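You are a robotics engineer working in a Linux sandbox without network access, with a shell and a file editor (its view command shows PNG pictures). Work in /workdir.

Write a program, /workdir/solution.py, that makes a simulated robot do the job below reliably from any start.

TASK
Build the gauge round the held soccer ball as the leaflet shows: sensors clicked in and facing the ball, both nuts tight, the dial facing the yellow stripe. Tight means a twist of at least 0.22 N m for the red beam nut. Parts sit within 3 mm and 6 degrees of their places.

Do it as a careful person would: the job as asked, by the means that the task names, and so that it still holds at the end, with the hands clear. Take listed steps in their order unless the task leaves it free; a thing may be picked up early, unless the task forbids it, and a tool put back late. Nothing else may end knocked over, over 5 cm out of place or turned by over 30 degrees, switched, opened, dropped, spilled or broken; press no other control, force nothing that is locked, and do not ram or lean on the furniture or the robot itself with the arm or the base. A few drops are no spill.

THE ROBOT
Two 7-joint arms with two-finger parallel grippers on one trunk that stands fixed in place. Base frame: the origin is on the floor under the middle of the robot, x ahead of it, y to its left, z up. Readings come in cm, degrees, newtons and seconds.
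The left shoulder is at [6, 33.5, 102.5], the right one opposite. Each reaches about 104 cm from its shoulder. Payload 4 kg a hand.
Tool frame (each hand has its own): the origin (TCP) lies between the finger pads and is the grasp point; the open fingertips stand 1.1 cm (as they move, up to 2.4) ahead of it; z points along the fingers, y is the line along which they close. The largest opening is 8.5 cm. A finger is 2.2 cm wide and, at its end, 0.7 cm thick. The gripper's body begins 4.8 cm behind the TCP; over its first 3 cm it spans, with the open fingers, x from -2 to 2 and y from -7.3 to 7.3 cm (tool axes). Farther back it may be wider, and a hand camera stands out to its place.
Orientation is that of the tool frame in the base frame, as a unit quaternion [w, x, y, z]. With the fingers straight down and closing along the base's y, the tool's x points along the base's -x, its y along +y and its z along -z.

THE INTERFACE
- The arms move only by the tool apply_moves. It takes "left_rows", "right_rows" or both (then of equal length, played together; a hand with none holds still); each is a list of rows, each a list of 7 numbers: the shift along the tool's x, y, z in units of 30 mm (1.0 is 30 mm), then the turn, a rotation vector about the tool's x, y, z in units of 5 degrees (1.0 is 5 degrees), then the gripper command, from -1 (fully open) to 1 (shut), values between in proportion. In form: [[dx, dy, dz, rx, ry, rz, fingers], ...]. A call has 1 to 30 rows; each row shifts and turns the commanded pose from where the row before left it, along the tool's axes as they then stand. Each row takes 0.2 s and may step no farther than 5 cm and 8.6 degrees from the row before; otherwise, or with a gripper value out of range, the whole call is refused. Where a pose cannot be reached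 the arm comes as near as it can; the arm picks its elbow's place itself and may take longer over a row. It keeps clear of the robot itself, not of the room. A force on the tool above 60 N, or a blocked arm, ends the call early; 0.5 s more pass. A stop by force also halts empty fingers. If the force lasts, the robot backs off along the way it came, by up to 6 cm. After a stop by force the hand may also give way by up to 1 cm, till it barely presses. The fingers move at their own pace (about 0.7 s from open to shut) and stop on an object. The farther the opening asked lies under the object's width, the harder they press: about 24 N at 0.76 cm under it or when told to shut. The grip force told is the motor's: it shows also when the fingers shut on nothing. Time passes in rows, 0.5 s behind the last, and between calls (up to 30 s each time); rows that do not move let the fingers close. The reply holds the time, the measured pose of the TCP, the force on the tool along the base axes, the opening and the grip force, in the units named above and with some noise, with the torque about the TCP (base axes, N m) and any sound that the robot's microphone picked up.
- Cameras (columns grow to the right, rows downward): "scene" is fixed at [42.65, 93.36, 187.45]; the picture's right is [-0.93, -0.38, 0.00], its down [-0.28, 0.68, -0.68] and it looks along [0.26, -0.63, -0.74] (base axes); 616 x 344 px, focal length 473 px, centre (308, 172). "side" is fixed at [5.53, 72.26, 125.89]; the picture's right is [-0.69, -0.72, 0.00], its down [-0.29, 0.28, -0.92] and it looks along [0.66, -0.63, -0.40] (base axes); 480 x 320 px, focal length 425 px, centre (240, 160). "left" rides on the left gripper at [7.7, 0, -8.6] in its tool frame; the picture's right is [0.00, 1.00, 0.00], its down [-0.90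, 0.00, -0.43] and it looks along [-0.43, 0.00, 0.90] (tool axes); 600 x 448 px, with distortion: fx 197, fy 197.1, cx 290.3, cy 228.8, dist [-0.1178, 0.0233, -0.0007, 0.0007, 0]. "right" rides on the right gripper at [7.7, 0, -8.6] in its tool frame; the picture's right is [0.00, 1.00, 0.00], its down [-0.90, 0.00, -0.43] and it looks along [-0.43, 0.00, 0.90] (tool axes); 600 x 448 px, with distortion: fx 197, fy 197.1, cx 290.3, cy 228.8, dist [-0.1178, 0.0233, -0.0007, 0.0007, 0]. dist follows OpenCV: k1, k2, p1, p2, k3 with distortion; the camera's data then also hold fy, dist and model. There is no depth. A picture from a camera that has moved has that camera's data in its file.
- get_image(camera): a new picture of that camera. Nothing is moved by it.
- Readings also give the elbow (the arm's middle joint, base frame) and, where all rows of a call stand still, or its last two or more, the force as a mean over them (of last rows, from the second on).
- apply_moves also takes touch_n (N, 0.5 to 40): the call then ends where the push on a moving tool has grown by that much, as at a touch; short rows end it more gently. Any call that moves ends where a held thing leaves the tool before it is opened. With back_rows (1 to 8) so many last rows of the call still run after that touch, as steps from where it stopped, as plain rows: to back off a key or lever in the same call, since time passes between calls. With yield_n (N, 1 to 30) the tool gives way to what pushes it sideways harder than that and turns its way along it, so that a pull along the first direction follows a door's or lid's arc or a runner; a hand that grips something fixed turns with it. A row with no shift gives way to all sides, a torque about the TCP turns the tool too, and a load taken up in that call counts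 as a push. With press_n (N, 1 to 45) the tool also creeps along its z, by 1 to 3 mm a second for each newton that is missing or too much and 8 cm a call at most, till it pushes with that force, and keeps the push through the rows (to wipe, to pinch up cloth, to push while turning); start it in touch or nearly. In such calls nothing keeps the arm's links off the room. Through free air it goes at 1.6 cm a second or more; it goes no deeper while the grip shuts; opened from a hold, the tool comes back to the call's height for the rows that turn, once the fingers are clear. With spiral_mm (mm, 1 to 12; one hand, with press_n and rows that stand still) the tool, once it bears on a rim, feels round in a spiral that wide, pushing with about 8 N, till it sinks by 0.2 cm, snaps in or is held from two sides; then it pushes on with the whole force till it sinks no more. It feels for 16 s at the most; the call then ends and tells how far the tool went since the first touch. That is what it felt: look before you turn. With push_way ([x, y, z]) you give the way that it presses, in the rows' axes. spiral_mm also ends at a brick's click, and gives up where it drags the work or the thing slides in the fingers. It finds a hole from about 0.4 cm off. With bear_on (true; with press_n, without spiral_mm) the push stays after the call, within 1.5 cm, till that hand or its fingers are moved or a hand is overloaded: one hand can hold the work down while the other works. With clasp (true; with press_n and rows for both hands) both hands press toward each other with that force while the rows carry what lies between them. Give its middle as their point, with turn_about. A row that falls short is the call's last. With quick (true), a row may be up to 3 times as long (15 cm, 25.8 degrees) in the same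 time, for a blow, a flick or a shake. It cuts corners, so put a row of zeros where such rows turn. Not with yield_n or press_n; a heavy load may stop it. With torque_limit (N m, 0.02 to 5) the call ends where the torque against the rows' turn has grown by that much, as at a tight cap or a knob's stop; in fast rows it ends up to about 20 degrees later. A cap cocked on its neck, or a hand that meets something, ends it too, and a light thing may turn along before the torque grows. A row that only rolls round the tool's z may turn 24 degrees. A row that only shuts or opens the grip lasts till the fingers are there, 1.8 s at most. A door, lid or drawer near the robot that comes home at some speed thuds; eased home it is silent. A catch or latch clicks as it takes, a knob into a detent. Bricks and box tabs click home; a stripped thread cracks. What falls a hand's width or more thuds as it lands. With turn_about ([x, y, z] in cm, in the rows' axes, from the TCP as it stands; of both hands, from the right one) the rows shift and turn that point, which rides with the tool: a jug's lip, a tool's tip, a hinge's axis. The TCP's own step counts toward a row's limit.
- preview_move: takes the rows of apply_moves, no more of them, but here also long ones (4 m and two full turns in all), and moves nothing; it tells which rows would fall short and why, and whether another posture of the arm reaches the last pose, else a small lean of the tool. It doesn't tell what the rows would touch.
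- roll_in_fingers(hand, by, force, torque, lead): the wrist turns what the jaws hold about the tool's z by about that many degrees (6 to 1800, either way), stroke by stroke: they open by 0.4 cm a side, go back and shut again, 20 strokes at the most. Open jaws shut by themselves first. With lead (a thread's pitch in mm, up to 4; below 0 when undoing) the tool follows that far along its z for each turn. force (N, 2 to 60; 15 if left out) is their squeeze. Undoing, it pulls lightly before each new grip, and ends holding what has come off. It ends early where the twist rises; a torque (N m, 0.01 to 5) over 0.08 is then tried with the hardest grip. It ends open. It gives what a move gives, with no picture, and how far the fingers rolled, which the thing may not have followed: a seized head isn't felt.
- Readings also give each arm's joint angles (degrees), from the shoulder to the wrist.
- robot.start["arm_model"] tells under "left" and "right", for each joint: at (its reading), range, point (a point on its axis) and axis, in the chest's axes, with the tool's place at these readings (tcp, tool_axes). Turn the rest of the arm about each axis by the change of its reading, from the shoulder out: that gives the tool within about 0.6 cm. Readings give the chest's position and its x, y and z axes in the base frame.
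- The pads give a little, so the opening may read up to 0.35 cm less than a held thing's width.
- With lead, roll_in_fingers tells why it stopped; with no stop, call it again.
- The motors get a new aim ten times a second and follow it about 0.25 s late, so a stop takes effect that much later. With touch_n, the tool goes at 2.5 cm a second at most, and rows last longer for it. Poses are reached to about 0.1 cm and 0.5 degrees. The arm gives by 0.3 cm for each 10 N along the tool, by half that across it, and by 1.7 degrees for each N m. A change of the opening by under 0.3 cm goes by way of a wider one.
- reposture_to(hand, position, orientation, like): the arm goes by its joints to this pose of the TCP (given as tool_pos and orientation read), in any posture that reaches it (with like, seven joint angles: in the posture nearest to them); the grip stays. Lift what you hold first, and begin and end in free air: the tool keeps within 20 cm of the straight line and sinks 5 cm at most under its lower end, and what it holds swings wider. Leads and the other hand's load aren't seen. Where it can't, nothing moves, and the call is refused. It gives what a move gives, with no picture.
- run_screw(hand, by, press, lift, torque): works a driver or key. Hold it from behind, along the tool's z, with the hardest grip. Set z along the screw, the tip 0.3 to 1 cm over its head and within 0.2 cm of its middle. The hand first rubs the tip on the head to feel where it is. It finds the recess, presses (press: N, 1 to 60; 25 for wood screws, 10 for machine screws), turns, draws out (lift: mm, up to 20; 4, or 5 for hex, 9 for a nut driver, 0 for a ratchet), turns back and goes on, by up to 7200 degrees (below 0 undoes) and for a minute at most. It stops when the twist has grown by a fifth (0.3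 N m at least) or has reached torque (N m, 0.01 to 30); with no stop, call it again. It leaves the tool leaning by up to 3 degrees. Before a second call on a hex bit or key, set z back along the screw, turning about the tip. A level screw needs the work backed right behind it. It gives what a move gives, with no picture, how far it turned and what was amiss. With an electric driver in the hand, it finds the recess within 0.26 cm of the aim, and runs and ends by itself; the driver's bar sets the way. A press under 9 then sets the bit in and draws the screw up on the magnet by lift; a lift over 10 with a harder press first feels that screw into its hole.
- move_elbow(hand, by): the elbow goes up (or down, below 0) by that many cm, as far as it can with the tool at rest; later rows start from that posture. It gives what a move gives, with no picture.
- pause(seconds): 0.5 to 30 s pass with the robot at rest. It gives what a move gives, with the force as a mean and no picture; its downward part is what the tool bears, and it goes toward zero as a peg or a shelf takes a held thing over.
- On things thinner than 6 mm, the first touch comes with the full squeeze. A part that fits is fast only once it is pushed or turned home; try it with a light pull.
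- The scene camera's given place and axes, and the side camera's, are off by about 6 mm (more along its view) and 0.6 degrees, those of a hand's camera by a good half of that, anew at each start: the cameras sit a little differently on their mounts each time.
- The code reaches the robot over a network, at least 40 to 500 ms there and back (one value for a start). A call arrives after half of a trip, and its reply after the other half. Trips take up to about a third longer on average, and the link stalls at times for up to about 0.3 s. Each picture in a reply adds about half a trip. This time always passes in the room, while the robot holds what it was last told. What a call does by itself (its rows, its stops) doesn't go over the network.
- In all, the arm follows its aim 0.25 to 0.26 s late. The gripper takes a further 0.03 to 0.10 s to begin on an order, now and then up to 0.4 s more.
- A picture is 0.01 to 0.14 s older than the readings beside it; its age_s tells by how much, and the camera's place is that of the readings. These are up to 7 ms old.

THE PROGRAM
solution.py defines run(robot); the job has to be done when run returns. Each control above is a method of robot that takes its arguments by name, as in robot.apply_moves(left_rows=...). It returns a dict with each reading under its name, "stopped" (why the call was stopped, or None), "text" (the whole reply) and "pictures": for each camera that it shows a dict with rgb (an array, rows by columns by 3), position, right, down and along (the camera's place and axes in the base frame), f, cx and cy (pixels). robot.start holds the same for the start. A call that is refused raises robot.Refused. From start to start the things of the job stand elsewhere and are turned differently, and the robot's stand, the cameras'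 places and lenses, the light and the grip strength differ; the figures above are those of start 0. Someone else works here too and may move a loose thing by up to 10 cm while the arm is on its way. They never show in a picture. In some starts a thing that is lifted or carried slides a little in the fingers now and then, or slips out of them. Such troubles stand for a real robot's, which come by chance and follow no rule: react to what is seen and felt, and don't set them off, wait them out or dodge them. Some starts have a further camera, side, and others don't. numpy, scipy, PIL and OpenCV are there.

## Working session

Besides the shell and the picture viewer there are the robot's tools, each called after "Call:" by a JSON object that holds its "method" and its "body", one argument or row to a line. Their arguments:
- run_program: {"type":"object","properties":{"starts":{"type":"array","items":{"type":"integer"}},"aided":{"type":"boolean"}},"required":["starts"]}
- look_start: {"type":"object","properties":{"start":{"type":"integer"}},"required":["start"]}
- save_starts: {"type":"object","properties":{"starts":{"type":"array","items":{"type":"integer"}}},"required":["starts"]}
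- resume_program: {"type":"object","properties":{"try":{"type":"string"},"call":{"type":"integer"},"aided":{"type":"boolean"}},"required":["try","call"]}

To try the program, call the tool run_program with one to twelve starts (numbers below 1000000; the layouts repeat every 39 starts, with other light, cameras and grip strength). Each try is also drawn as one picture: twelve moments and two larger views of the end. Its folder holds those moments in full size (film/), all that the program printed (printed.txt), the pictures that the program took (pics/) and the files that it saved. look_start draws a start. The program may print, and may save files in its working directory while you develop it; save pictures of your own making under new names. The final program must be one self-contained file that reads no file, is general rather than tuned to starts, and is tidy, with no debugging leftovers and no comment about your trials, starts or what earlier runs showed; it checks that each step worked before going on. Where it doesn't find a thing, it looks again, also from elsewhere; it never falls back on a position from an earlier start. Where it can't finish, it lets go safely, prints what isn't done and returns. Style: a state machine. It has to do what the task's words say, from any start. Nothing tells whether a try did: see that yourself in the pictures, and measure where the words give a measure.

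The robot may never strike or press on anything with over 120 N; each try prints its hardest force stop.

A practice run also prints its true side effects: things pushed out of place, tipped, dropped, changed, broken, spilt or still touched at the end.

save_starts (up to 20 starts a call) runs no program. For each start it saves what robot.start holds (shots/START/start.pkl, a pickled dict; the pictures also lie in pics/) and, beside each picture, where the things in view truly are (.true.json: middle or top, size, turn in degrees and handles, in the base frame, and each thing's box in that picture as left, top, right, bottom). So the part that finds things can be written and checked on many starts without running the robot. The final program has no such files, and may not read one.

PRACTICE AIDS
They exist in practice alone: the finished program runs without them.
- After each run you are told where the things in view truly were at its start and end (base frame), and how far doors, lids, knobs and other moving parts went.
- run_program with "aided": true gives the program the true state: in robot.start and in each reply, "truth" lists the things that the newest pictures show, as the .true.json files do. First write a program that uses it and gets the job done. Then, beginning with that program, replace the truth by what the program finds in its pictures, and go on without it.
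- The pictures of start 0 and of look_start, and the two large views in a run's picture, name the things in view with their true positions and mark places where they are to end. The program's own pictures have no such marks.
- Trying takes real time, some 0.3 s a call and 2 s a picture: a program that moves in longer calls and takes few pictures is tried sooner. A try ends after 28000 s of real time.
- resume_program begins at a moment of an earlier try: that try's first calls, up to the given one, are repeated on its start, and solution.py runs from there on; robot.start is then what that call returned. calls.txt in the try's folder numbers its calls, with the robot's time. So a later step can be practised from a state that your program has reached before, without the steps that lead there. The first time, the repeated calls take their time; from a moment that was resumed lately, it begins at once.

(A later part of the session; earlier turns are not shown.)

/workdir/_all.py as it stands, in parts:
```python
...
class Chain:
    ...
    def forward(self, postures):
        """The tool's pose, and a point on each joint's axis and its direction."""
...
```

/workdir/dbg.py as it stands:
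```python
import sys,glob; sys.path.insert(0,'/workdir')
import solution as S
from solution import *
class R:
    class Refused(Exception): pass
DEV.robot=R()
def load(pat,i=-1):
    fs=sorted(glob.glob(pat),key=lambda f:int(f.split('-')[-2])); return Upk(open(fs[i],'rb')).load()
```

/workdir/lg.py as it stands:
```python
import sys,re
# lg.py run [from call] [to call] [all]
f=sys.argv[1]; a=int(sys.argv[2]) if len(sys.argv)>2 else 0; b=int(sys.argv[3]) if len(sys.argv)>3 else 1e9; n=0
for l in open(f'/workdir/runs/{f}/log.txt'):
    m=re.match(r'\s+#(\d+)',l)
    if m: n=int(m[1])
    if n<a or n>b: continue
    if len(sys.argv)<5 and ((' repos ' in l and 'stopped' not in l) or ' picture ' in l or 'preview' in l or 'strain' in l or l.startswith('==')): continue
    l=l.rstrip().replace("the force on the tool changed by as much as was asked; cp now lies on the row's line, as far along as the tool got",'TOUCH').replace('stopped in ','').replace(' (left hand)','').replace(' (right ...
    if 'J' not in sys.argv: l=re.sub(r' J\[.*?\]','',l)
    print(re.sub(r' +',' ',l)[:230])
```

```bash
cd /workdir && for s in 0 1 2 3 4 5 6 7; do awk -v s=$s '/^== /{if($2!=a||$3!=b){}; t=$2" "$3} /^height/{h=h" "$2} /spiral/{h=h" S"} /release n/{print s,t,h; h=""}' runs/019_start$s/log.txt | sed 's/\/release//' | tr '\n' ';'; echo; done; for s in 1 3; do n=$(grep -m1 "left the tool" runs/019_start$s/log.txt | grep -o "#[0-9]*" | tr -d '#'); python3 lg.py 019_start$s $((n-6)) $((n+14)) | cut -c1-170; done
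```

```text
0 right post  -1.36;0 left post  0.15;0 right spacer  0.03;0 left spacer  19.82 19.80 S 11.89 0.16;0 right carrier  0.02;0 right carrier  0.35;0 right carrier  0.01;0 right carrier  0.02;0 right carrier  0.02;0 right carrier  -0.00;0 right carrier  0.01;0 left carrier  0.02;0 left carrier  0.01;0 right sensor  0.53;0 left sensor  0.52;0 beam n  -0.01;0 right nut  0.75;0 left nut  0.72;0 bush n  0.22;0 dial n  -0.82;
1 right post  4.89 2.56 0.83;1 left post  2.59 2.60 S -2.39;1 right spacer  22.87 22.73 22.87 22.60 22.59 22.59 22.60 -0.21;1 left spacer  -0.02;1 left spacer  22.76 22.80 22.81 22.84 -0.02;1 right carrier  0.05;
2 right post  0.27;2 left post  0.76;2 right spacer  0.01;2 left spacer  0.03;2 left spacer  -0.13;2 right carrier  0.04;
3 right post  -0.24;3 left post  1.86 -1.30;3 right spacer  0.01;3 left spacer  22.66 22.73 22.72 22.71 22.75 22.68 22.74 22.76 22.75 -0.04;3 right carrier  0.06;
4 right post  -1.20;4 left post  -0.61;4 right spacer  0.02;4 left spacer  0.05;4 right carrier  0.03;
5 right post  0.02;5 left post  1.23 1.15 S -0.03;5 right spacer  22.79 0.02;5 left spacer  22.85 22.83 22.83 22.81 0.05;5 right carrier  0.09;
6 right post  0.11;6 left post  0.12;6 right spacer  0.05;6 left spacer  3.66 3.70 S 0.09;6 right carrier  0.10;6 right carrier  -0.04;6 left carrier  0.02;6 left carrier  -0.01;6 right sensor  0.42;6 left sensor  0.80;6 beam n  0.03;6 right nut  0.74 1.82 1.83 1.85 1.83 1.84 1.81 1.83 1.80 1.81 1.83 1.84 S 1.80 1.79 S 1.81 1.81 1.81 1.82 1.79 1.81 1.80 1.80 1.80 1.80 1.79 1.80 1.80 S 1.80 1.81 S 1.79 1.79 0.05;6 right nut  1.91 1.91 1.91 1.91 1.93 1.90 1.91 1.91 1.94 1.91 1.91 S 1.86 1.87 S 1.87 1.88 0.07;6 right nut  1.91 1.88 1.91 1.90 1.93 1.92 1.91 1.89 1.89 1.90 1.89 S 1.87 1.87 S 1.85 1.85 0.09;6 right nut  1.77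 1.77 1.78 1.79 1.75 1.79 1.76 1.77 1.77 1.78 1.78 S 1.76 1.76 S 1.76 1.77 0.11;6 right nut  1.72 1.73 1.72 1.72 1.73 1.72 1.71 1.72 1.71 1.73 1.73 S 1.70 1.70 S 1.70 1.71 -0.04;6 right nut  1.79 1.80 1.80 1.80 1.81 1.79 1.77 1.78 1.81 1.79 1.79 S 1.78 1.77 S 1.77 1.76 0.01;
7 right post  -0.13;7 left post  0.17;7 right spacer  0.04;7 left spacer  0.20;7 right carrier  0.06;
 #66 t150.8 l apply12 p[69.29 23.51 84.91] F[-0.2 -0.5 0.7] T[0.02 0.02 0.01] w4.76/0.0
 match approach [-0.08 0.01 -0. ][-0. -0. -0.2] sup 0.71 n 130 sc 0.75 ERR [-0.14 -0.28 -0.02] tilt 90/90
 #68 t156.0 l apply5 {touch_n: 6} p[69.55 23.44 76.85] F[0.5 0.4 0.1] T[0.0 -0.01 0.0] w4.76/0.0
 match alone [-0. 0.06 0.01][ 0. -0. -0.4] sup 0.87 n 78 sc 0.71 ERR [-0.15 -0.23 -0.01] tilt 90/90
 match between [-0. 0.04 0. ][-0. -0. -0.2] sup 0.71 n 194 sc 0.80 ERR [-0.15 -0.24 -0.01] tilt 90/90
 #70 t157.7 l apply1 {touch_n: 6} p[69.45 23.63 76.9 ] F[-0.4 0.8 0.8] T[0.01 0.01 -0.03] w4.76/0.0
 #71 t159.1 l apply1 p[69.47 23.64 76.9 ] F[-0.13 0.55 0.17] T[-0.01 -0.11 0.02] w3.03/31.6
 #72 t162.9 l apply29 p[68.41 14.24 86.74] F[0.2 -0.5 0.3] T[0.09 0.02 0.05] w0.0/26.2 row 16: the held thing left the tool
SETBACK row 16: the held thing left the tool; the commanded pose is now the measured one
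 #73 t164.7 l apply1 p[68.47 14.35 86.68] F[0.13 0.18 0.12] T[-0.03 0.02 0.01] w8.46/0.0
 #75 t167.9 l apply10 p[66.7 18.22 91.17] F[0.5 0.3 -0.2] T[0.0 0.04 -0.01] w8.46/0.1
 #78 t171.9 l apply10 p[ 54.06 12.03 105.03] F[-0.3 -0.3 -0.1] T[0.05 0.01 0.02] w8.46/0.0
 found post [70.9 8. 90.6] lean 0 yaw -91 sup 0.28 n 78 sc 0.24 true [71.3 16.0 75.5] tilt 90
 found post [71.1 15.7 75.5] lean 90 yaw 89 sup 0.63 n 227 sc 0.73 true [71.3 16.0 75.5] tilt 90
 found post [71.6 16. 74.7] lean 90 yaw 88 sup 0.74 n 270 sc 0.77 true [71.3 16.0 75.5] tilt 90
 found post [71.1 15.7 75.5] lean 90 yaw 89 sup 0.63 n 227 sc 0.73 true [71.3 16.0 75.5] tilt 90
plan True 0 left 3.48 0.28 p[67.6 15.8 77.2] yaw-1 pitch10 camup 4.80 -> p[70. 7.6 86.9] yaw-0 pitch100 camup 4.80
 #80 t185.7 l apply1 p[ 54.07 12.03 105.04] F[-0.19 0.13 0.14] T[-0.01 0.03 0.0] w4.8/0.0
 #82 t188.7 l apply7 p[65.93 15.91 84.89] F[0.1 0.4 -0.7] T[-0.01 -0.01 -0.01] w4.8/0.0
 match approach [ 0.1 -0. -0. ][-0. 0. 0.] sup 0.52 n 93 sc 0.75 ERR [-0.05 -0.26 -0.03] tilt 90/90
 #84 t193.8 l apply5 {touch_n: 6} p[67.48 15.94 77.35] F[0.3 0.1 0.4] T[-0.01 -0.03 0.02] w4.8/0.0
 match alone [0.04 0.06 0.01][ 0. -0. -0.6] sup 0.95 n 91 sc 0.74 ERR [-0.01 -0.21 -0.03] tilt 90/90
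 match between [-0. 0.02 0. ][-0. -0. -0.1] sup 0.64 n 177 sc 0.79 ERR [-0.05 -0.24 -0.03] tilt 90/90
 #86 t195.4 l apply1 {touch_n: 6} p[67.72 15.74 77.22] F[-0.8 -0.6 0.1] T[0.0 0.0 0.01] w4.8/0.1
 #38 t74.5 l apply6 p[71.15 19.08 84.87] F[0.3 -0.2 0.0] T[0.01 0.01 0.02] w4.84/0.0
 match approach [ 0.16 -0.12 0. ][ 0. -0. 0.5] sup 0.63 n 90 sc 0.72 ERR [ 0.24 0. -0.13] tilt 90/90
 #40 t79.5 l apply5 {touch_n: 6} p[71.46 18.61 76.93] F[-0.4 -0.1 0.5] T[-0.03 0.02 0.01] w4.84/0.0
 match alone [ 0. -0.02 -0. ][ 0. -0. -0.] sup 0.50 n 44 sc 0.56 ERR [ 0.25 -0.02 -0.13] tilt 90/90
 match between [-0. -0.01 -0. ][-0. -0. -0.] sup 0.59 n 137 sc 0.73 ERR [ 0.24 -0.01 -0.13] tilt 90/90
 #42 t80.8 l apply1 {touch_n: 6} p[71.6 18.86 77.07] F[-0.3 0.1 -0.4] T[0.0 0.02 0.0] w4.84/0.1
 #43 t82.0 l apply1 p[71.61 18.87 77.07] F[0.07 -0.01 0.01] T[0.04 0.26 0.0] w2.99/31.0
 #44 t84.3 l apply30 p[70.1 15.65 85.87] F[-1.0 -2.5 2.2] T[0.2 -0.07 -0.02] w0.0/24.1 row 9: the held thing left the tool
SETBACK row 9: the held thing left the tool; the commanded pose is now the measured one
 #45 t86.0 l apply1 p[70.18 15.78 85.7 ] F[0.03 0.32 0.02] T[0.02 0.04 0.02] w8.51/0.1
 #47 t89.2 l apply10 p[66.88 18.37 91.04] F[0.4 0.9 0.2] T[-0.02 -0.01 0.01] w8.51/0.1
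 #50 t92.3 l apply10 p[ 54.12 12.02 105.12] F[0.5 -0.4 -0.9] T[-0.01 -0.03 -0.01] w8.51/0.1
 found post [ 71.8 -27.3 90.5] lean 0 yaw 90 sup 0.00 n 0 sc 0.21 true [74.6 19.3 75.5] tilt 90
 found post [74.6 19.3 75.4] lean 90 yaw 95 sup 0.65 n 251 sc 0.72 true [74.6 19.3 75.5] tilt 90
 found post [74.6 19.4 75.4] lean 90 yaw 94 sup 0.74 n 272 sc 0.75 true [74.6 19.3 75.5] tilt 90
 found post [74.6 19.3 75.4] lean 90 yaw 95 sup 0.65 n 251 sc 0.72 true [74.6 19.3 75.5] tilt 90
plan True 0 left 4.60 0.13 p[71.4 19. 76.8] yaw174 pitch0 camdown 4.80 -> p[ 70.4 -27.3 87.2] yaw-0 pitch90 camup 4.80
 #52 t109.7 l apply1 p[ 54.13 12.02 105.1 ] F[-0.08 -0.01 -0.2] T[0.01 0.02 0.02] w4.85/0.1
 #54 t112.7 l apply8 p[71.26 19.28 84.79] F[0.1 -0.4 -0.6] T[0.02 0.0 0.0] w4.85/0.0
 match approach [0.25 0.04 0. ][ 0. -0. -0.7] sup 0.71 n 101 sc 0.72 ERR [ 0.29 0.05 -0.05] tilt 90/90
 #56 t117.6 l apply5 {touch_n: 6} p[71.56 19.13 76.84] F[0.1 -0.5 0.1] T[-0.01 0.01 0.0] w4.85/0.0
 match alone [ 0.01 -0.02 0. ][ 0. -0. 0.2] sup 0.60 n 52 sc 0.57 ERR [ 0.3 0.04 -0.05] tilt 90/90
 match between [ 0.02 -0. 0.01][ 0. -0. 0.] sup 0.68 n 156 sc 0.74 ERR [ 0.31 0.05 -0.05] tilt 90/90
 #58 t119.2 l apply1 p[71.59 19.13 76.9 ] F[0.12 -0.16 0.36] T[0.02 -0.18 -0.05] w2.98/31.0
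```

```bash
cd /workdir && for s in 0 1 2 3 4 5 6 7; do awk -v s=$s '/^== /{t=$2" "$3} /#[0-9]+ picture/{n=$1} /match hold/{print s,n,t,$0}' runs/019_start$s/log.txt | sed 's/match hold//; s/\/put//' | tr -s ' '; done | grep -v carry_on | awk '{k=$0; sub(/.*sup /,"",k); split(k,a," "); if ((a[1]+a[5])/2<0.55 || a[3]<30) print}' | cut -c1-170 | head -30; echo; for s in 0 1 2 3 4 5 6 7; do awk -v s=$s '/^== /{t=$2" "$3} /#[0-9]+ picture/{n=$1} /match (approach|alone)/{print s,n,t,$0}' runs/019_start$s/log.txt | sed 's/match //; s/\/approach//' | tr -s ' '; done | awk '{k=$0; sub(/.*sup /,"",k); split(k,a," "); if ((a[1]+a[5])/2<0.58 || a[3]<30) print}' | cut -c1-150 | head -40; grep -h review runs/019*/log.txt | head -20
```

```text
0 #45 right post [-0. 0. -0.07][-0. 0.7 -0.1] sup 0.97 n 72 sc 0.00 ERR [0.05 0.09 0.23] tilt 0/1 prior [0.16 0.09 0.21]
0 #610 dial n [-0.03 0.01 -0.11][ 0.1 -0.3 0. ] sup 0.76 n 34 sc 0.03 ERR [ 0.12 -0.02 0.15] tilt 1/0 prior [ 0.21 -0.01 0.07]
0 #610 dial n [ 0.01 0.01 -0.16][ 0.1 -0.4 0. ] sup 0.76 n 34 sc 0.03 ERR [ 0.12 -0.02 0.21] tilt 1/0 prior [ 0.21 -0.01 0.07]
1 #89 left post [ 0.01 -0.01 -0.08][ 0. 0.4 -0.1] sup 1.00 n 78 sc 0.00 ERR [-0.17 -0.16 -0.13] tilt 0/1 prior [-0.07 -0.18 -0.14]
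3 #83 left post [ 0. -0. -0.02][ 0. 0.5 -0. ] sup 0.97 n 69 sc 0.00 ERR [0.1 0.08 0.46] tilt 0/0 prior [0.14 0.08 0.44]
4 #46 right post [ 0. -0. -0.15][0. 0.2 0.1] sup 0.97 n 76 sc 0.00 ERR [-0.15 -0.08 -0.05] tilt 1/0 prior [ 0.01 -0.07 -0.06]
4 #46 right post [-1.1 -0.04 -0.07][-0.1 -6. -0.4] sup 0.69 n 56 sc 0.35 ERR [ 0.27 -0.01 -1.36] tilt 1/6 prior [ 0.01 -0.07 -0.06]

0 #606 dial/pick n alone [ 0.01 -0.06 -0. ][ 0. -0. 0.2] sup 0.50 n 30 sc 0.22 ERR [ 0.01 -0.02 0.12] tilt 1/0
0 #692 dial n approach [-0.03 0.05 -0. ][0. 0. 3.1] sup 0.32 n 18 sc 0.03 ERR [-20.77 32.69 -25.28] tilt 0/0
0 #732 dial n approach [-0.12 2.12 -0.04][ 0. 0.2 19.3] sup 0.27 n 27 sc 0.15 ERR [-20.81 34.77 -25.34] tilt 0/0
0 #774 dial n approach [ 0.07 -0.16 0. ][ 0. -0. -1.7] sup 0.27 n 21 sc 0.05 ERR [-20.65 32.38 -25.27] tilt 0/0
0 #816 dial n approach [ 0.07 -0.06 -0. ][-0. -0. 4.] sup 0.17 n 18 sc 0.04 ERR [-20.66 32.48 -25.32] tilt 0/0
0 #867 dial n approach [-0.03 -0.07 -0. ][-0. 0. -4.2] sup 0.53 n 30 sc 0.05 ERR [-20.84 34.18 -26.49] tilt 0/0
3 #41 right post/pick alone [ 0. -0.02 -0. ][ 0. -0. -0.] sup 0.50 n 44 sc 0.56 ERR [ 0.25 -0.02 -0.13] tilt 90/90
6 #195 left carrier/pick alone [-0.02 0.02 0. ][ 0. -0. 1.3] sup 0.09 n 16 sc 0.02 ERR [-2.05 9.38 0.05] tilt 0/0
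  preview every row is in reach
  preview every row is in reach
  preview every row is in reach
  preview every row is in reach
  preview every row is in reach
  preview every row is in reach
  preview every row is in reach
  preview every row is in reach
  preview every row is in reach
  preview every row is in reach
  preview every row is in reach
  preview every row is in reach
  preview every row is in reach
  preview every row is in reach
  preview every row is in reach
  preview every row is in reach
  preview every row is in reach
  preview every row is in reach
  preview every row is in reach
  preview every row is in reach
```

```bash
cd /workdir && cat > t29.py <<'E'
from dbg import *
import pickle
data=pickle.load(open('ik.pkl','rb'))
def sim(d,W):
    c=d['chain']; q=np.tile(d['q'],(len(W),1)); el=[]
    for tool in d['rows']:
        for _ in range(3):
            now,points,axes=c.forward(q)
            twist=np.cross(now[:,:3,:3],tool[:3,:3],axis=-2).sum(-1)/2
            miss=np.c_[tool[:3,3]-now[:,:3,3],30*twist]
            S_=np.concatenate([np.cross(axes,now[:,None,:3,3]-points),30*axes],2)*W[:,:,None]
            q=q+np.degrees(W*(S_@np.linalg.solve(np.swapaxes(S_,1,2)@S_+.5*np.eye(6),miss[...,None]))[...,0])
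    return q,c.forward(q)[1][:,3]
W=np.array([[1]*7,[1.5,1.5,1.5,1,1,1,1],[2.5,2.5,2.5,1,1,1,1],[1,1,1,1,1.5,1.5,1.5],[2,1.5,.8,.9,.9,.65,1],[1,1,1,1,1,.5,1],[1,2,1,1,1,1,1]],float)
tot=[]
for d in data:
    q,e=sim(d,W); real=d['chain'].forward(d['end'][None])[1][0,3]
    err=np.linalg.norm(e-real,axis=1); tot.append(err)
    if err[0]>1.5: print(d['name'],real.round(),'y:',e[:,1].round(),'err',err.round())
tot=np.array(tot); print(np.median(tot,0),tot.mean(0))
E
export OPENBLAS_NUM_THREADS=1; python3 t29.py
```

```text
start1 224 right carrier right [ 18. -55. 136.] y: [-42. -56. -56. -34. -55. -51. -44.] err [14.  1.  1. 22.  0.  5. 13.]
start2 173 right carrier right [ 17. -58. 134.] y: [-41. -58. -58. -34. -59. -49. -42.] err [19.  1.  1. 26.  1. 11. 19.]
start3 195 right carrier right [ 22. -38. 141.] y: [-34. -39. -46. -30. -38. -40. -34.] err [4. 2. 9. 7. 1. 2. 4.]
start4 153 right carrier right [ 23. -59. 131.] y: [-41. -58. -58. -33. -59. -50. -42.] err [20.  1.  1. 28.  1. 11. 19.]
start5 65 left post left [ 30.   7. 126.] y: [ 8.  8.  8.  8.  7. -9.  8.] err [ 2.  1.  1.  1.  1. 37.  1.]
start5 90 right spacer right [ 17. -22. 142.] y: [-26. -21. -15. -29. -24. -25. -26.] err [4. 1. 7. 7. 3. 3. 4.]
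start5 163 right carrier right [ 16. -46. 141.] y: [-41. -49. -52. -34. -47. -45. -42.] err [ 5.  3.  6. 13.  0.  1.  5.]
start6 91 right spacer right [ 16. -21. 142.] y: [-23. -18. -12. -27. -20. -19. -24.] err [ 2.  4. 11.  6.  1.  2.  2.]
start6 113 left spacer right [ 17.   0. 126.] y: [-2.  2.  4. -8.  0.  2. -2.] err [ 4.  3.  8. 12.  0.  3.  4.]
start7 47 right post left [ 25.  -1. 118.] y: [-0. -5. -9.  2. -2. -2. -1.] err [ 2. 10. 25.  8.  2.  1.  1.]
start7 91 right spacer right [ 17. -19. 141.] y: [-21. -16. -11. -26. -19. -18. -22.] err [3. 3. 9. 7. 0. 1. 3.]
start7 162 right carrier right [ 17. -50. 140.] y: [-44. -52. -53. -34. -51. -50. -46.] err [ 6.  3.  4. 16.  2.  1.  4.]
start7 112 left spacer right [ 15.  -4. 132.] y: [ -6.  -1.   2. -11.  -3.  -0.  -6.] err [ 2.  5. 11.  9.  2.  6.  3.]
[0.38 1.28 2.42 1.05 0.92 1.43 0.54] [1.18 2.09 3.85 3.1  1.39 3.39 1.54]
```

```bash
cd /workdir && grep -h "preview" runs/019_*/log.txt | grep -v "every row is in reach" | cut -c1-330 | sort | uniq -c | sort -rn | head -20; python3 lg.py 019_start0 137 152 all J | cut -c1-200; python3 lg.py 019_start6 126 150 all J | cut -c1-200 | grep -v match
```

```text
      1   preview right hand would fall short: row 5 (row 5: the arm would meet the robot's body; short by 7.3 cm and 0.0 degrees; another posture of the arm reaches the last pose)
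      1   preview right hand would fall short: row 5 (row 5: the arm would meet the robot's body; short by 3.7 cm and 0.0 degrees; another posture of the arm reaches the last pose)
      1   preview right hand would fall short: row 5 (row 5: the arm would meet the robot's body; short by 1.6 cm and 0.0 degrees; another posture of the arm reaches the last pose)
      1   preview right hand would fall short: row 4 (row 4: the arm would meet the robot's body; short by 1.2 cm and 0.0 degrees; another posture of the arm reaches the last pose)
 #137 picture right
 match inspect [0.28 0.06 0. ][-0. -0. 0.3] sup 0.93 n 153 sc 0.72 ERR [ 0.07 -0.04 0. ] tilt 0/0
== right carrier/next_step n 137 cpu 129 mem 256
== right carrier/plan n 137 cpu 129 mem 256
plan True 0 right 5.87 1.36 p[56.5 2. 76.5] yaw0 pitch60 camup 6.20 -> p[ 71.8 -27.7 88.7] yaw90 pitch60 camup 6.20
== right carrier/approach n 137 cpu 132 mem 256
 #138 t350.7 r apply1 p[57.51 2.03 85.44] F[-0.01 0.02 -0.36] T[0.0 0.02 0.0] w6.2/0.0 J[46 64 45 46 138 -92 -15]
 strain inf 1.96
 strain inf 3.00
 strain 0.19 3.00
 preview every row is in reach
 #140 t357.3 r apply3 p[57.52 1.92 93.38] F[-0.3 -0.3 -0.3] T[0.05 0.02 0.01] w6.2/0.0 J[43 60 46 37 139 -102 -18]
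 #141 t368.0 r repos p[ 47.94 -27.99 122.01] F[0.9 -0.9 0.2] T[0.0 0.02 0.02] w6.2/0.1 J[153 26 161 120 -29 27 24]
 preview right hand would fall short: row 5 (row 5: the arm would meet the robots body; short by 3.7 cm and 0.0 degrees; another posture of the arm reaches the last pose)
 #143 t371.6 r repos p[ 37.98 -15.03 118. ] F[0.0 0.5 -0.4] T[-0.01 0.03 0.01] w6.2/0.0 J[149 48 143 124 -29 36 2]
 preview right hand would fall short: row 4 (row 4: the arm would meet the robots body; short by 1.2 cm and 0.0 degrees; another posture of the arm reaches the last pose)
SETBACK the right arm finds no way to its next place
== right carrier/recover n 144 cpu 138 mem 256
== right carrier/look_round n 144 cpu 138 mem 256
== right carrier/next_step n 144 cpu 138 mem 256
== right carrier/plan n 144 cpu 138 mem 256
plan True 0 right 6.87 1.58 p[56.5 2. 76.5] yaw0 pitch60 camdown 6.20 -> p[ 71.8 -27.7 88.7] yaw90 pitch60 camdown 6.20
== right carrier/approach n 144 cpu 141 mem 256
 #145 t376.1 r apply1 p[ 37.99 -15.01 118. ] F[0.3 -0.02 0.07] T[-0.01 -0.01 0.0] w6.2/0.1 J[149 48 143 124 -29 36 2]
 strain inf 2.18
 #146 t389.4 r repos p[ 47.97 -28.01 122. ] F[-1.0 -0.4 0.0] T[0.01 -0.03 0.01] w6.2/0.1 J[176 22 173 120 2 23 175]
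 preview right hand would fall short: row 5 (row 5: the arm would meet the robots body; short by 1.6 cm and 0.0 degrees; another posture of the arm reaches the last pose)
 #148 t393.1 r repos p[ 37.98 -14.96 117.99] F[0.0 -0.8 -0.6] T[0.02 0.01 0.02] w6.2/0.0 J[154 45 142 125 -20 33 172]
 preview right hand would fall short: row 5 (row 5: the arm would meet the robots body; short by 7.3 cm and 0.0 degrees; another posture of the arm reaches the last pose)
SETBACK the right arm finds no way to its next place
== right carrier/recover n 149 cpu 146 mem 256
== right carrier/look_round n 149 cpu 146 mem 256
== right carrier/next_step n 149 cpu 146 mem 256
== right carrier/plan n 149 cpu 146 mem 256
plan False 0 right 7.50 0.00 p[56.2 2. 77.1] yaw0 pitch40 camup 6.20 -> p[55.9 2. 77.1] yaw0 pitch40 camup 6.20
== right carrier/approach n 149 cpu 157 mem 256
 #150 t406.0 r apply1 p[ 38. -14.97 118. ] F[-0.32 -0.35 -0.08] T[0.02 0.03 0.01] w6.2/0.1 J[154 45 142 125 -20 33 172]
 strain inf 0.60
 #151 t415.6 r repos p[ 39.97 -32. 111.96] F[0.3 0.7 -0.6] T[0.02 0.0 -0.01] w6.2/0.1 J[37 -26 17 124 -152 -45 148]
 preview every row is in reach
 #126 t348.4 r apply1 p[64.57 7.51 90.14] F[0.17 -0.43 -0.34] T[-0.03 0.02 -0.03] w5.82/0.0 J[84 68 76 86 118 -31 -6]
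 strain inf 0.60
 strain 0.00 3.00
 preview every row is in reach
 #128 t356.5 r apply12 p[ 37.92 -14.91 118.24] F[0.2 0.3 -0.2] T[-0.01 0.04 0.0] w5.82/0.0 J[105 64 158 114 120 -91 38]
 posture off [140. 44. 142. 114. 150. -55. 6.] [105. 64. 158. 114. 120. -91. 38.]
 refused [ 28.51 4.99 -59.38 133.31 83.19 92.31 -135.42]
 #129 t362.7 r repos p[ 55.87 -18.74 89.1 ] F[0.7 0.4 -0.4] T[-0.02 0.02 -0.02] w5.82/0.0 J[67 35 49 123 97 1 -44]
 #130 t368.4 r repos p[ 37.97 -15.05 118.01] F[0.4 0.1 -0.8] T[-0.01 0.0 0.0] w5.82/0.1 J[31 4 -57 133 83 91 -135]
 preview every row is in reach
 #132 t373.3 r apply17 p[64.01 8.99 83.74] F[0.7 0.4 -1.2] T[0.05 0.0 -0.02] w5.82/0.1 J[45 76 -26 80 124 91 -145]
 #133 picture right
SETBACK it lies otherwise than planned for
== left spacer/recover n 133 cpu 124 mem 255
== left spacer/look_round n 133 cpu 124 mem 255
== left spacer/next_step n 133 cpu 124 mem 255
== left spacer/plan n 133 cpu 124 mem 255
plan True 0 left 2.58 0.01 p[71.7 7.4 82.8] yaw-2 pitch80 camup 5.80 -> p[71.4 7.6 83.2] yaw0 pitch90 camup 5.80
== left spacer/approach n 133 cpu 128 mem 255
 strain inf 1.30
 strain inf 3.00
 strain 0.00 3.00
 preview every row is in reach
 #135 t382.8 r apply3 p[64.1 8.97 91.85] F[-0.2 -0.2 0.0] T[-0.05 0.01 -0.03] w5.82/0.1 J[43 67 -29 84 121 91 -139]
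 strain 0.00 3.00
 preview every row is in reach
 #137 t384.7 r apply3 p[ 64.04 9.05 101.87] F[-0.6 -0.1 -0.9] T[-0.03 0.0 0.01] w5.82/0.1 J[42 56 -32 85 117 89 -130]
 strain 0.00 3.00
 preview every row is in reach
 #139 t389.9 r apply13 p[ 39.84 -31.89 112.07] F[-0.5 -0.1 -0.1] T[0.0 -0.01 -0.02] w5.82/0.0 J[-8 -11 -8 106 -2 65 1]
 posture off [-23. -11. -19. 105. -5. 65. 5.] [ -8. -11. -8. 106. -2. 65. 1.]
 #140 t397.1 r repos p[ 39.96 -32.05 112.02] F[-0.2 -0.7 -0.3] T[0.01 -0.02 -0.01] w5.82/0.2 J[-137 16 -147 109 14 60 -14]
 preview every row is in reach
 #142 t399.1 r apply4 p[ 41.9 -42.06 108.32] F[-1.3 -0.2 -0.2] T[-0.06 0.0 -0.04] w5.82/0.1 J[-134 14 -123 111 9 52 8]
 #143 t400.4 l apply1 p[ 42.16 38.21 108.02] F[0.22 0.1 0.05] T[0.0 0.0 0.0] w5.85/0.0 J[-131 14 -128 113 12 51 -2]
 strain inf 0.61
SETBACK the left arm finds no way to its next place
== left spacer/recover n 143 cpu 134 mem 255
== left spacer/look_round n 143 cpu 134 mem 255
== left spacer/next_step n 143 cpu 134 mem 255
== left spacer/plan n 143 cpu 134 mem 255
plan True 0 right 2.58 0.00 p[71.7 7.4 82.8] yaw-2 pitch80 camup 5.80 -> p[71.4 7.6 83.2] yaw0 pitch90 camup 5.80
== left spacer/approach n 143 cpu 139 mem 255
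 #144 t409.7 r apply1 p[ 41.95 -42.06 108.29] F[-0.43 -0.07 -0.08] T[-0.01 0.04 0.02] w5.82/0.1 J[-134 14 -124 111 9 52 8]
 strain inf 0.60
SETBACK the right arm finds no way to its next place
== left spacer/recover n 144 cpu 143 mem 255
== left spacer/look_round n 144 cpu 143 mem 255
== left spacer/next_step n 144 cpu 143 mem 255
== left spacer/plan n 144 cpu 143 mem 255
plan True 0 right 2.74 0.00 p[71.2 7.4 83.1] yaw-1 pitch70 camup 5.80 -> p[70.9 7.6 83.4] yaw0 pitch80 camup 5.80
== left spacer/approach n 144 cpu 147 mem 255
 #145 t418.2 r apply1 p[ 41.95 -42.06 108.29] F[0.12 -0.24 0.14] T[-0.02 -0.01 -0.01] w5.82/0.0 J[-134 14 -124 111 9 52 8]
 strain inf 0.60
 #146 t430.3 r repos p[ 47.96 -27.99 121.97] F[-0.2 0.1 0.4] T[0.04 -0.04 0.0] w5.82/0.1 J[36 -23 7 129 -98 -30 88]
 preview every row is in reach
 #148 t435.4 r apply18 p[63.71 7.42 85.58] F[-0.4 0.6 0.4] T[0.01 0.05 -0.01] w5.82/0.0 J[54 59 -2 94 -68 -59 24]
 #149 picture right
SETBACK it lies otherwise than planned for
== left spacer/recover n 149 cpu 151 mem 255
== left spacer/look_round n 149 cpu 151 mem 255
== left spacer/next_step n 149 cpu 151 mem 255
== left spacer/next_step n 149 cpu 151 mem 255
== right carrier/plan n 149 cpu 151 mem 255
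plan False 0 right 8.29 0.04 p[ 66.7 -52.7 77.3] yaw-86 pitch20 camup 6.20 -> p[ 57.1 -20.6 77.2] yaw60 pitch20 camup 6.20
== right carrier/approach n 149 cpu 162 mem 255
 #150 t449.3 r apply1 p[63.67 7.36 85.56] F[-0.19 -0.1 0.07] T[0.0 -0.01 0.03] w6.2/0.1 J[54 59 -2 95 -68 -58 24]
 strain inf 0.64
 strain inf 3.00
 strain 0.00 3.00
 preview every row is in reach
```

```bash
cd /workdir && wc -l src/*.py && cat src/d_motion.py
```

```text
   233 src/a_geometry.py
   158 src/b_parts.py
   246 src/c_vision.py
   296 src/d_motion.py
   316 src/e_grips.py
   288 src/f_finding.py
   111 src/f_model.py
   209 src/g_arm.py
   575 src/h_job.py
  2432 total


# --------------------------------------------------------------------------- keeping clear

BENCH_TOP = 74.0
BENCH_FRONT, BENCH_BACK, BENCH_RIGHT, BENCH_LEFT = 51.0, 96.0, -70.0, 50.0
BENCH = box(BENCH_FRONT, 130, BENCH_RIGHT, 150, 0, BENCH_TOP)
WALL = box(-50, 130, BENCH_RIGHT - 30, BENCH_RIGHT, 0, 250)
NEXT_TABLE = box(BENCH_FRONT, 130, BENCH_LEFT + 3, 150, BENCH_TOP, BENCH_TOP + 6)      # with the things on it
LEAFLET = shift(105.5, 25, 86) @ turn(y=30), np.array([1.5, 22, 16]), False
TRUNK = box(-20, 16, -45, 45, 0, 92)
FURNITURE = [BENCH, WALL, NEXT_TABLE, LEAFLET, TRUNK]
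ROOMY = 3.0     # gaps are told up to this size


class Room:
    """Everything that a moving arm has to keep clear of: boxes, cylinders and balls."""

    def __init__(self, boxes, balls):
        self.solids = [Solids([solid]) for solid in boxes]
        self.bounds = np.array([(pose[:3, 3], np.abs(pose[:3, :3]) @ half) for pose, half, _ in boxes])
        self.balls = np.reshape(balls, (-1, 4))

    def gaps(self, middles, radii):
        """For each set of balls, given as (sets, balls, 3), the smallest gap to anything."""
        points = middles.reshape(-1, 3)
        sizes = np.broadcast_to(radii, middles.shape[:2]).ravel()
        gaps = np.full(len(points), ROOMY)
        if not len(points):
            return gaps
        columns, span = np.ascontiguousarray(points.T), sizes + ROOMY
        low, high = (columns - span).min(1), (columns + span).max(1)

        def near(middle, half):
            if (middle + half < low).any() or (middle - half > high).any():
                return ()
            close = np.flatnonzero(np.abs(columns[1] - middle[1]) < half[1] + span)
            for axis in (2, 0):
                close = close[np.abs(columns[axis, close] - middle[axis]) < half[axis] + span[close]]
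            return close

        for solid, (middle, half) in zip(self.solids, self.bounds):
            close = near(middle, half)
            if len(close):
                gaps[close] = np.minimum(gaps[close], solid.distances(points[close])[0] - sizes[close])
        for ball in self.balls:
            close = near(ball[:3], np.full(3, ball[3]))
            if len(close):
                distances = np.linalg.norm(points[close] - ball[:3], axis=1)
                gaps[close] = np.minimum(gaps[close], distances - ball[3] - sizes[close])
        return gaps.reshape(middles.shape[:2]).min(1)

    def tool_gaps(self, tools, balls):
        return self.gaps(carry(tools, balls[:, :3]), balls[:, 3])


# --------------------------------------------------------------------------- an arm's joints

LINK_RADIUS = 7.0
LEAST_PLAY = np.array([3, 3, 3, 10, 3, 3, 3])      # what a path leaves each joint before its stop
WOBBLE = np.array([-6, 0, 9, 0, 0, 0, 0])
SWIVELS = np.radians([0, -15, 15, -30, 30, -45, 45, -62, 62, -80, 80])


def cross_matrix(axis):
    return np.cross(np.eye(3), axis)


def zyz_angles(rotations, sign):
    return np.stack([np.arctan2(sign * rotations[..., 1, 2], sign * rotations[..., 0, 2]),
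                     sign * np.arccos(np.clip(rotations[..., 2, 2], -1, 1)),
                     np.arctan2(sign * rotations[..., 2, 1], -sign * rotations[..., 2, 0])], -1)


class Chain:
    """One arm's kinematics. Postures are rows of seven joint angles."""

    def __init__(self, start, hand):
        model = start["arm_model"][hand]
        chest, tool = shift(*start["chest position"]), shift(*model["tcp"])
        chest[:3, :3], tool[:3, :3] = np.transpose(start["chest axes"]), np.transpose(model["tool_axes"])
        self.given, self.limits = np.array(model["at"]), np.array(model["range"])
        self.points = carry(chest, np.array(model["point"]))
        self.axes = unit(np.array(model["axis"]) @ chest[:3, :3].T)
        self.crosses = [cross_matrix(axis) for axis in self.axes]
        self.tool = chest @ tool
        tool, points, axes = (value[0] for value in self.forward(np.zeros((1, 7))))
        self.shoulder = np.r_[points[0, :2], points[1, 2]]
        self.upper, self.fore, self.hand = np.diff([points[1, 2], points[3, 2], points[5, 2], tool[2, 3]])
        self.signs, self.upright_tool = np.sign(axes[:, 1] + axes[:, 2]), np.round(tool[:3, :3])

    def forward(self, postures):
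        """The tool's pose, and a point on each joint's axis and its direction."""
        angles = np.radians(postures - self.given)[..., None, None]
        pose = np.tile(np.eye(4), (len(postures), 1, 1))
        step, points, axes = pose.copy(), [], []
        for i, (point, axis, cross) in enumerate(zip(self.points, self.axes, self.crosses)):
            points.append(pose[:, :3, :3] @ point + pose[:, :3, 3])
            axes.append(pose[:, :3, :3] @ axis)
            step[:, :3, :3] = np.eye(3) + np.sin(angles[:, i]) * cross + (1 - np.cos(angles[:, i])) * (cross @ cross)
            step[:, :3, 3] = point - step[:, :3, :3] @ point
            pose = pose @ step
        return pose @ self.tool, np.stack(points, 1), np.stack(axes, 1)

    def links(self, points):
        """Middles of balls along the upper arm and the forearm."""
        shoulder, elbow, wrist = points[:, 1:2], points[:, 3:4], points[:, 5:6]
        return np.concatenate([shoulder + (elbow - shoulder) * np.linspace(0.5, 1, 4)[:, None],
                               elbow + (wrist - elbow) * np.linspace(0.2, 1, 5)[:, None]], 1)

    def play(self, postures):
        """How far each joint is from its nearer stop."""
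        return np.minimum(postures - self.limits[:, 0], self.limits[:, 1] - postures)

    def strain(self, postures, least_play=LEAST_PLAY):
        """How awkward postures are: near a joint's stop, or with the elbow or the wrist straight."""
        play = self.play(postures)
        strain = (ramp(play, 25, 0) ** 2).sum(-1) + ramp(postures[..., 3], 40, 10) ** 2
        strain += 0.3 * ramp(np.abs(postures[..., 5]), 25, 0)
        return np.where((play > least_play).all(-1), strain, np.inf)

    def rough_postures(self, tools):
        """For each tool pose, postures with the elbow swung to several sides, and their strain."""
        line = tools[:, :3, 3] - self.hand * tools[:, :3, 2] - self.shoulder
        length = np.linalg.norm(line, axis=1)[:, None, None]
        way = unit(line)[:, None]
        bend = np.arccos(np.clip((length ** 2 - self.upper ** 2 - self.fore ** 2) / (2 * self.upper * self.fore), -1, 1))
        lift = np.arctan2(self.fore * np.sin(bend), self.upper + self.fore * np.cos(bend))
        up = unit(UP - way[..., 2:] * way)
        out = np.cos(SWIVELS)[:, None] * up + np.sin(SWIVELS)[:, None] * np.cross(up, way)
        hinge = np.cross(out, way)

        def link_axes(angle):
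            along = np.cos(angle) * way + np.sin(angle) * out
            return np.stack([np.cross(hinge, along), hinge, along], -1)

        upper = link_axes(lift)
        wrist = np.swapaxes(link_axes(lift - bend), -1, -2) @ (tools[:, None, :3, :3] @ self.upright_tool.T)
        arm = np.concatenate([zyz_angles(upper, 1), np.broadcast_to(bend, hinge[..., :1].shape)], -1)
        postures = np.concatenate([np.concatenate([arm, zyz_angles(wrist, sign)], -1) for sign in (1, -1)], 1)
        postures = np.degrees(postures * self.signs)
        elbows = self.shoulder + self.upper * upper[..., 2]
        swung = 0.5 * SWIVELS ** 2 + 2 * ramp(elbows[..., 1], BENCH_RIGHT + 20, BENCH_RIGHT + 8)
        return postures, self.strain(postures) + np.tile(swung, 2)

    def follow(self, postures, tool, rounds=3):
        """The postures after the least change that brings the tool to a pose, and whether it does."""
        for count in range(rounds + 1):
            now, points, axes = self.forward(postures)
            twist = np.cross(now[:, :3, :3], tool[..., :3, :3], axis=-2).sum(-1) / 2
            miss = np.c_[tool[..., :3, 3] - now[:, :3, 3], 30 * twist]
            if count == rounds:
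                return postures, np.abs(miss).max(1) < 0.15
            slopes = np.concatenate([np.cross(axes, now[:, None, :3, 3] - points), 30 * axes], 2)
            pull = np.linalg.solve(np.swapaxes(slopes, 1, 2) @ slopes + 0.5 * np.eye(6), miss[..., None])
            postures = postures + np.clip(np.degrees(slopes @ pull)[..., 0], -20, 20)

    def trace(self, postures, tools, room=None):
        """Follows a row of tool poses: the postures at each, and the worst strain on the way.

        Where a slightly swung elbow would lead to quite another posture, that one counts as well.
        """
        count, postures = len(postures), np.concatenate([postures, postures + WOBBLE, postures - WOBBLE])
        trail, worst = [], np.zeros(len(postures))
        least_play = np.tile(np.minimum(self.play(postures[:count]) - 1, LEAST_PLAY), (3, 1))
        for tool in tools:
            postures, reached = self.follow(postures, tool, 3 if trail else 5)
            strains = np.where(reached, self.strain(postures, least_play), np.inf)
            astray = np.abs(postures - np.tile(postures[:count], (3, 1))).max(1) > 45
            astray[:count] = True
            worst[astray] = np.maximum(worst, strains)[astray]
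            trail.append(postures[:count])
            if not np.isfinite(worst[:count]).any():
                return np.array(trail), worst[:count]
        worst = worst.reshape(3, -1).max(0)
        if room is not None:
            links = self.links(self.forward(np.concatenate(trail))[1])
            gaps = room.gaps(links, LINK_RADIUS).reshape(len(trail), -1).min(0)
            to_wall = links[:, 3, 1].reshape(len(trail), -1).min(0) - BENCH_RIGHT      # the elbow may swing farther
            worst += np.where((gaps > 0) & (to_wall > 10), 0.5 * ramp(gaps, ROOMY, 0) + 2 * ramp(to_wall, 20, 10), np.inf)
        return np.array(trail), worst


def along(tools, spacing=3.0):
    """The poses of a path with corners at the given poses, filled in at even steps."""
    filled = [tools[0]]
    for a, b in zip(tools, tools[1:]):
        distance, angle = apart(a, b)
        count = max(1, math.ceil(max(distance, angle / 4) / spacing))
        filled += [between(a, b, (i + 1) / count) for i in range(count)]
    return np.array(filled)


def drop_risk(places):
    """How bad it would be to lose a load at these places: high up, off the bench or out of reach."""
    x, height = places[..., 0], np.maximum(places[..., 2] - BENCH_TOP - 5, 0)
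    spread = 4 + 0.35 * height
    return height / 6 + 8 * ramp(x - spread, BENCH_FRONT, BENCH_FRONT - 8) + 8 * ramp(x + spread, BENCH_BACK, BENCH_BACK + 8)


def fewer(balls, slack=0.9):
    """The largest balls, without those that stand out little from them."""
    kept = balls[:0]
    for ball in balls[np.argsort(-balls[:, 3])]:
        if (np.linalg.norm(kept[:, :3] - ball[:3], axis=1) + ball[3] > kept[:, 3] + slack + 0.8).all():
            kept = np.r_[kept, [ball]]
    return kept


class Way:
    """Paths of a tool between two poses, straight from corner to corner.

    A corner is a place and how far the turn has got, counted as 1 cm for each TURN_RATE degrees.
    """

    TURN_RATE = 3.0

    def __init__(self, chain, room, balls, start, goal, loaded=False, long_turn=False):
        self.chain, self.room, self.balls, self.loaded = chain, room, balls, loaded
        self.poses = np.array([start, goal])
        spin = rotation_vector(inverse(start) @ goal)
        self.axis, angle = unit(spin), np.linalg.norm(spin) - 360 * long_turn
        self.ends = np.array([[*start[:3, 3], 0], [*goal[:3, 3], angle / self.TURN_RATE]])

    def sample(self, corners, count):
        """For each set of corners: points at even steps, their tool poses and the path's length."""
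        ends = np.broadcast_to(self.ends, (len(corners), 2, 4))
        corners = np.concatenate([ends[:, :1], corners, ends[:, 1:]], 1)
        legs = np.diff(corners, axis=1)
        lengths = np.linalg.norm(legs, axis=2) + 1e-6
        marks = lengths.sum(1)[:, None] * np.linspace(0, 1, count)
        done = np.clip((marks[:, :, None] - (lengths.cumsum(1) - lengths)[:, None]) / lengths[:, None], 0, 1)
        points = corners[:, :1] + done @ legs
        turns = Rotation.from_rotvec(np.outer(points[..., 3], self.axis * self.TURN_RATE), degrees=True)
        tools = np.tile(np.eye(4), (len(turns), 1, 1))
        tools[:, :3, :3], tools[:, :3, 3] = self.poses[0, :3, :3] @ turns.as_matrix(), points.reshape(-1, 4)[:, :3]
        return points, tools, lengths.sum(1)

    def shortfall(self, points, tools, balls, wanted):
        """The gaps on the way, and how far they fall under what is wanted; less is, near the ends."""
        gaps = self.room.tool_gaps(tools, balls).reshape(points.shape[:2])
        away = np.linalg.norm(points[:, :, None] - self.ends, axis=3)
        least = (np.minimum(gaps[0, [0, -1]], wanted) - 0.15 + away * wanted / 14).min(2)
        return gaps, np.maximum(np.minimum(least, wanted) - gaps, 0)

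    def costs(self, corners, balls):
        points, tools, lengths = self.sample(corners, 30)
        short = self.shortfall(points, tools, balls, ROOMY)[1]
        reach = np.linalg.norm(tools[:, :3, 3] - self.chain.hand * tools[:, :3, 2] - self.chain.shoulder, axis=1)
        longest = max(self.chain.upper + self.chain.fore - 4, reach[0], reach[29])
        short += (np.maximum(reach - longest, 0) + np.maximum(38 - reach, 0)).reshape(short.shape) / 2
        risk = drop_risk(points) if self.loaded else 0
        return lengths * (1 + risk + 12 * short).mean(1) + 40 * short.max(1) ** 2 * (1 + 2 * self.loaded)

    def best_corners(self, rounds=12, count=90):
        """Corners improved by trial, from coarse to fine; the best come first."""
        balls = fewer(self.balls)
        corners = np.linspace(*self.ends, 5)[None, 1:4]
        if not self.loaded and self.costs(corners, balls)[0] < 1.05 * np.linalg.norm(self.ends[1] - self.ends[0]) + 1:
            return corners
        shares = np.sort(DICE.random((3 * count, 3, 4)) ** DICE.choice([0.3, 1, 3], (3 * count, 1, 4)), 1)
        chances = self.ends[0] + shares * (self.ends[1] - self.ends[0])
        chances += (DICE.normal([-7, 0, 5, 0], [9, 5, 9, 0], (3 * count, 1, 4)) * DICE.random((3 * count, 3, 1)) ** 0.3)
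        corners = np.concatenate([corners, chances])
        for size in np.geomspace(9, 1.5, rounds):
            best = corners[np.argsort(self.costs(corners, balls))[:10]]
            steps = DICE.normal(0, size, (count, 3, 4)) * (DICE.random((count, 3, 4)) < 0.3)
            corners = np.concatenate([best, best[DICE.integers(10, size=count)] + steps])
        return best

    def rows(self):
        """The tool's poses row by row, slower where things are near; None if no way is clear."""
        for corners in self.best_corners()[:4, None]:
            length = self.sample(corners, 2)[2][0]
            points, tools, _ = self.sample(corners, 3 + int(length / 0.5))
            gaps, short = self.shortfall(points, tools, self.balls, 1.0)
            if not short.any():
                steps = np.abs(np.diff(points[0], axis=0))
                steps = np.maximum(np.linalg.norm(steps[:, :3], axis=1), steps[:, 3] * self.TURN_RATE / 1.6)
                clock = np.cumsum(steps / np.clip(0.8 + gaps[0, 1:], 1, 2.6 if self.loaded else 3.8))
                return tools[1:][np.diff(np.floor(clock), append=np.inf) > 0]
        return None


def ways(chain, room, balls, start, goal, postures, onward=(), loaded=False):
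    """Clear paths that an arm can follow from some of its postures, and then through onward.

    Gives each path's rows and the strain for each posture. The turn may go either way round.
    """
    for long_turn in (False, True)[:1 + (apart(start, goal)[1] > 70)]:
        way = Way(chain, room, balls, start, goal, loaded, long_turn)
        straight = way.sample(way.ends[None, :1], 3 + int(np.linalg.norm(way.ends[1] - way.ends[0]) / 3))[1]
        if np.isfinite(chain.trace(postures, [*straight, *onward])[1]).any() or not long_turn:
            rows = way.rows()
            if rows is not None:
                yield rows, chain.trace(postures, [*rows, *onward], room)[1]
```

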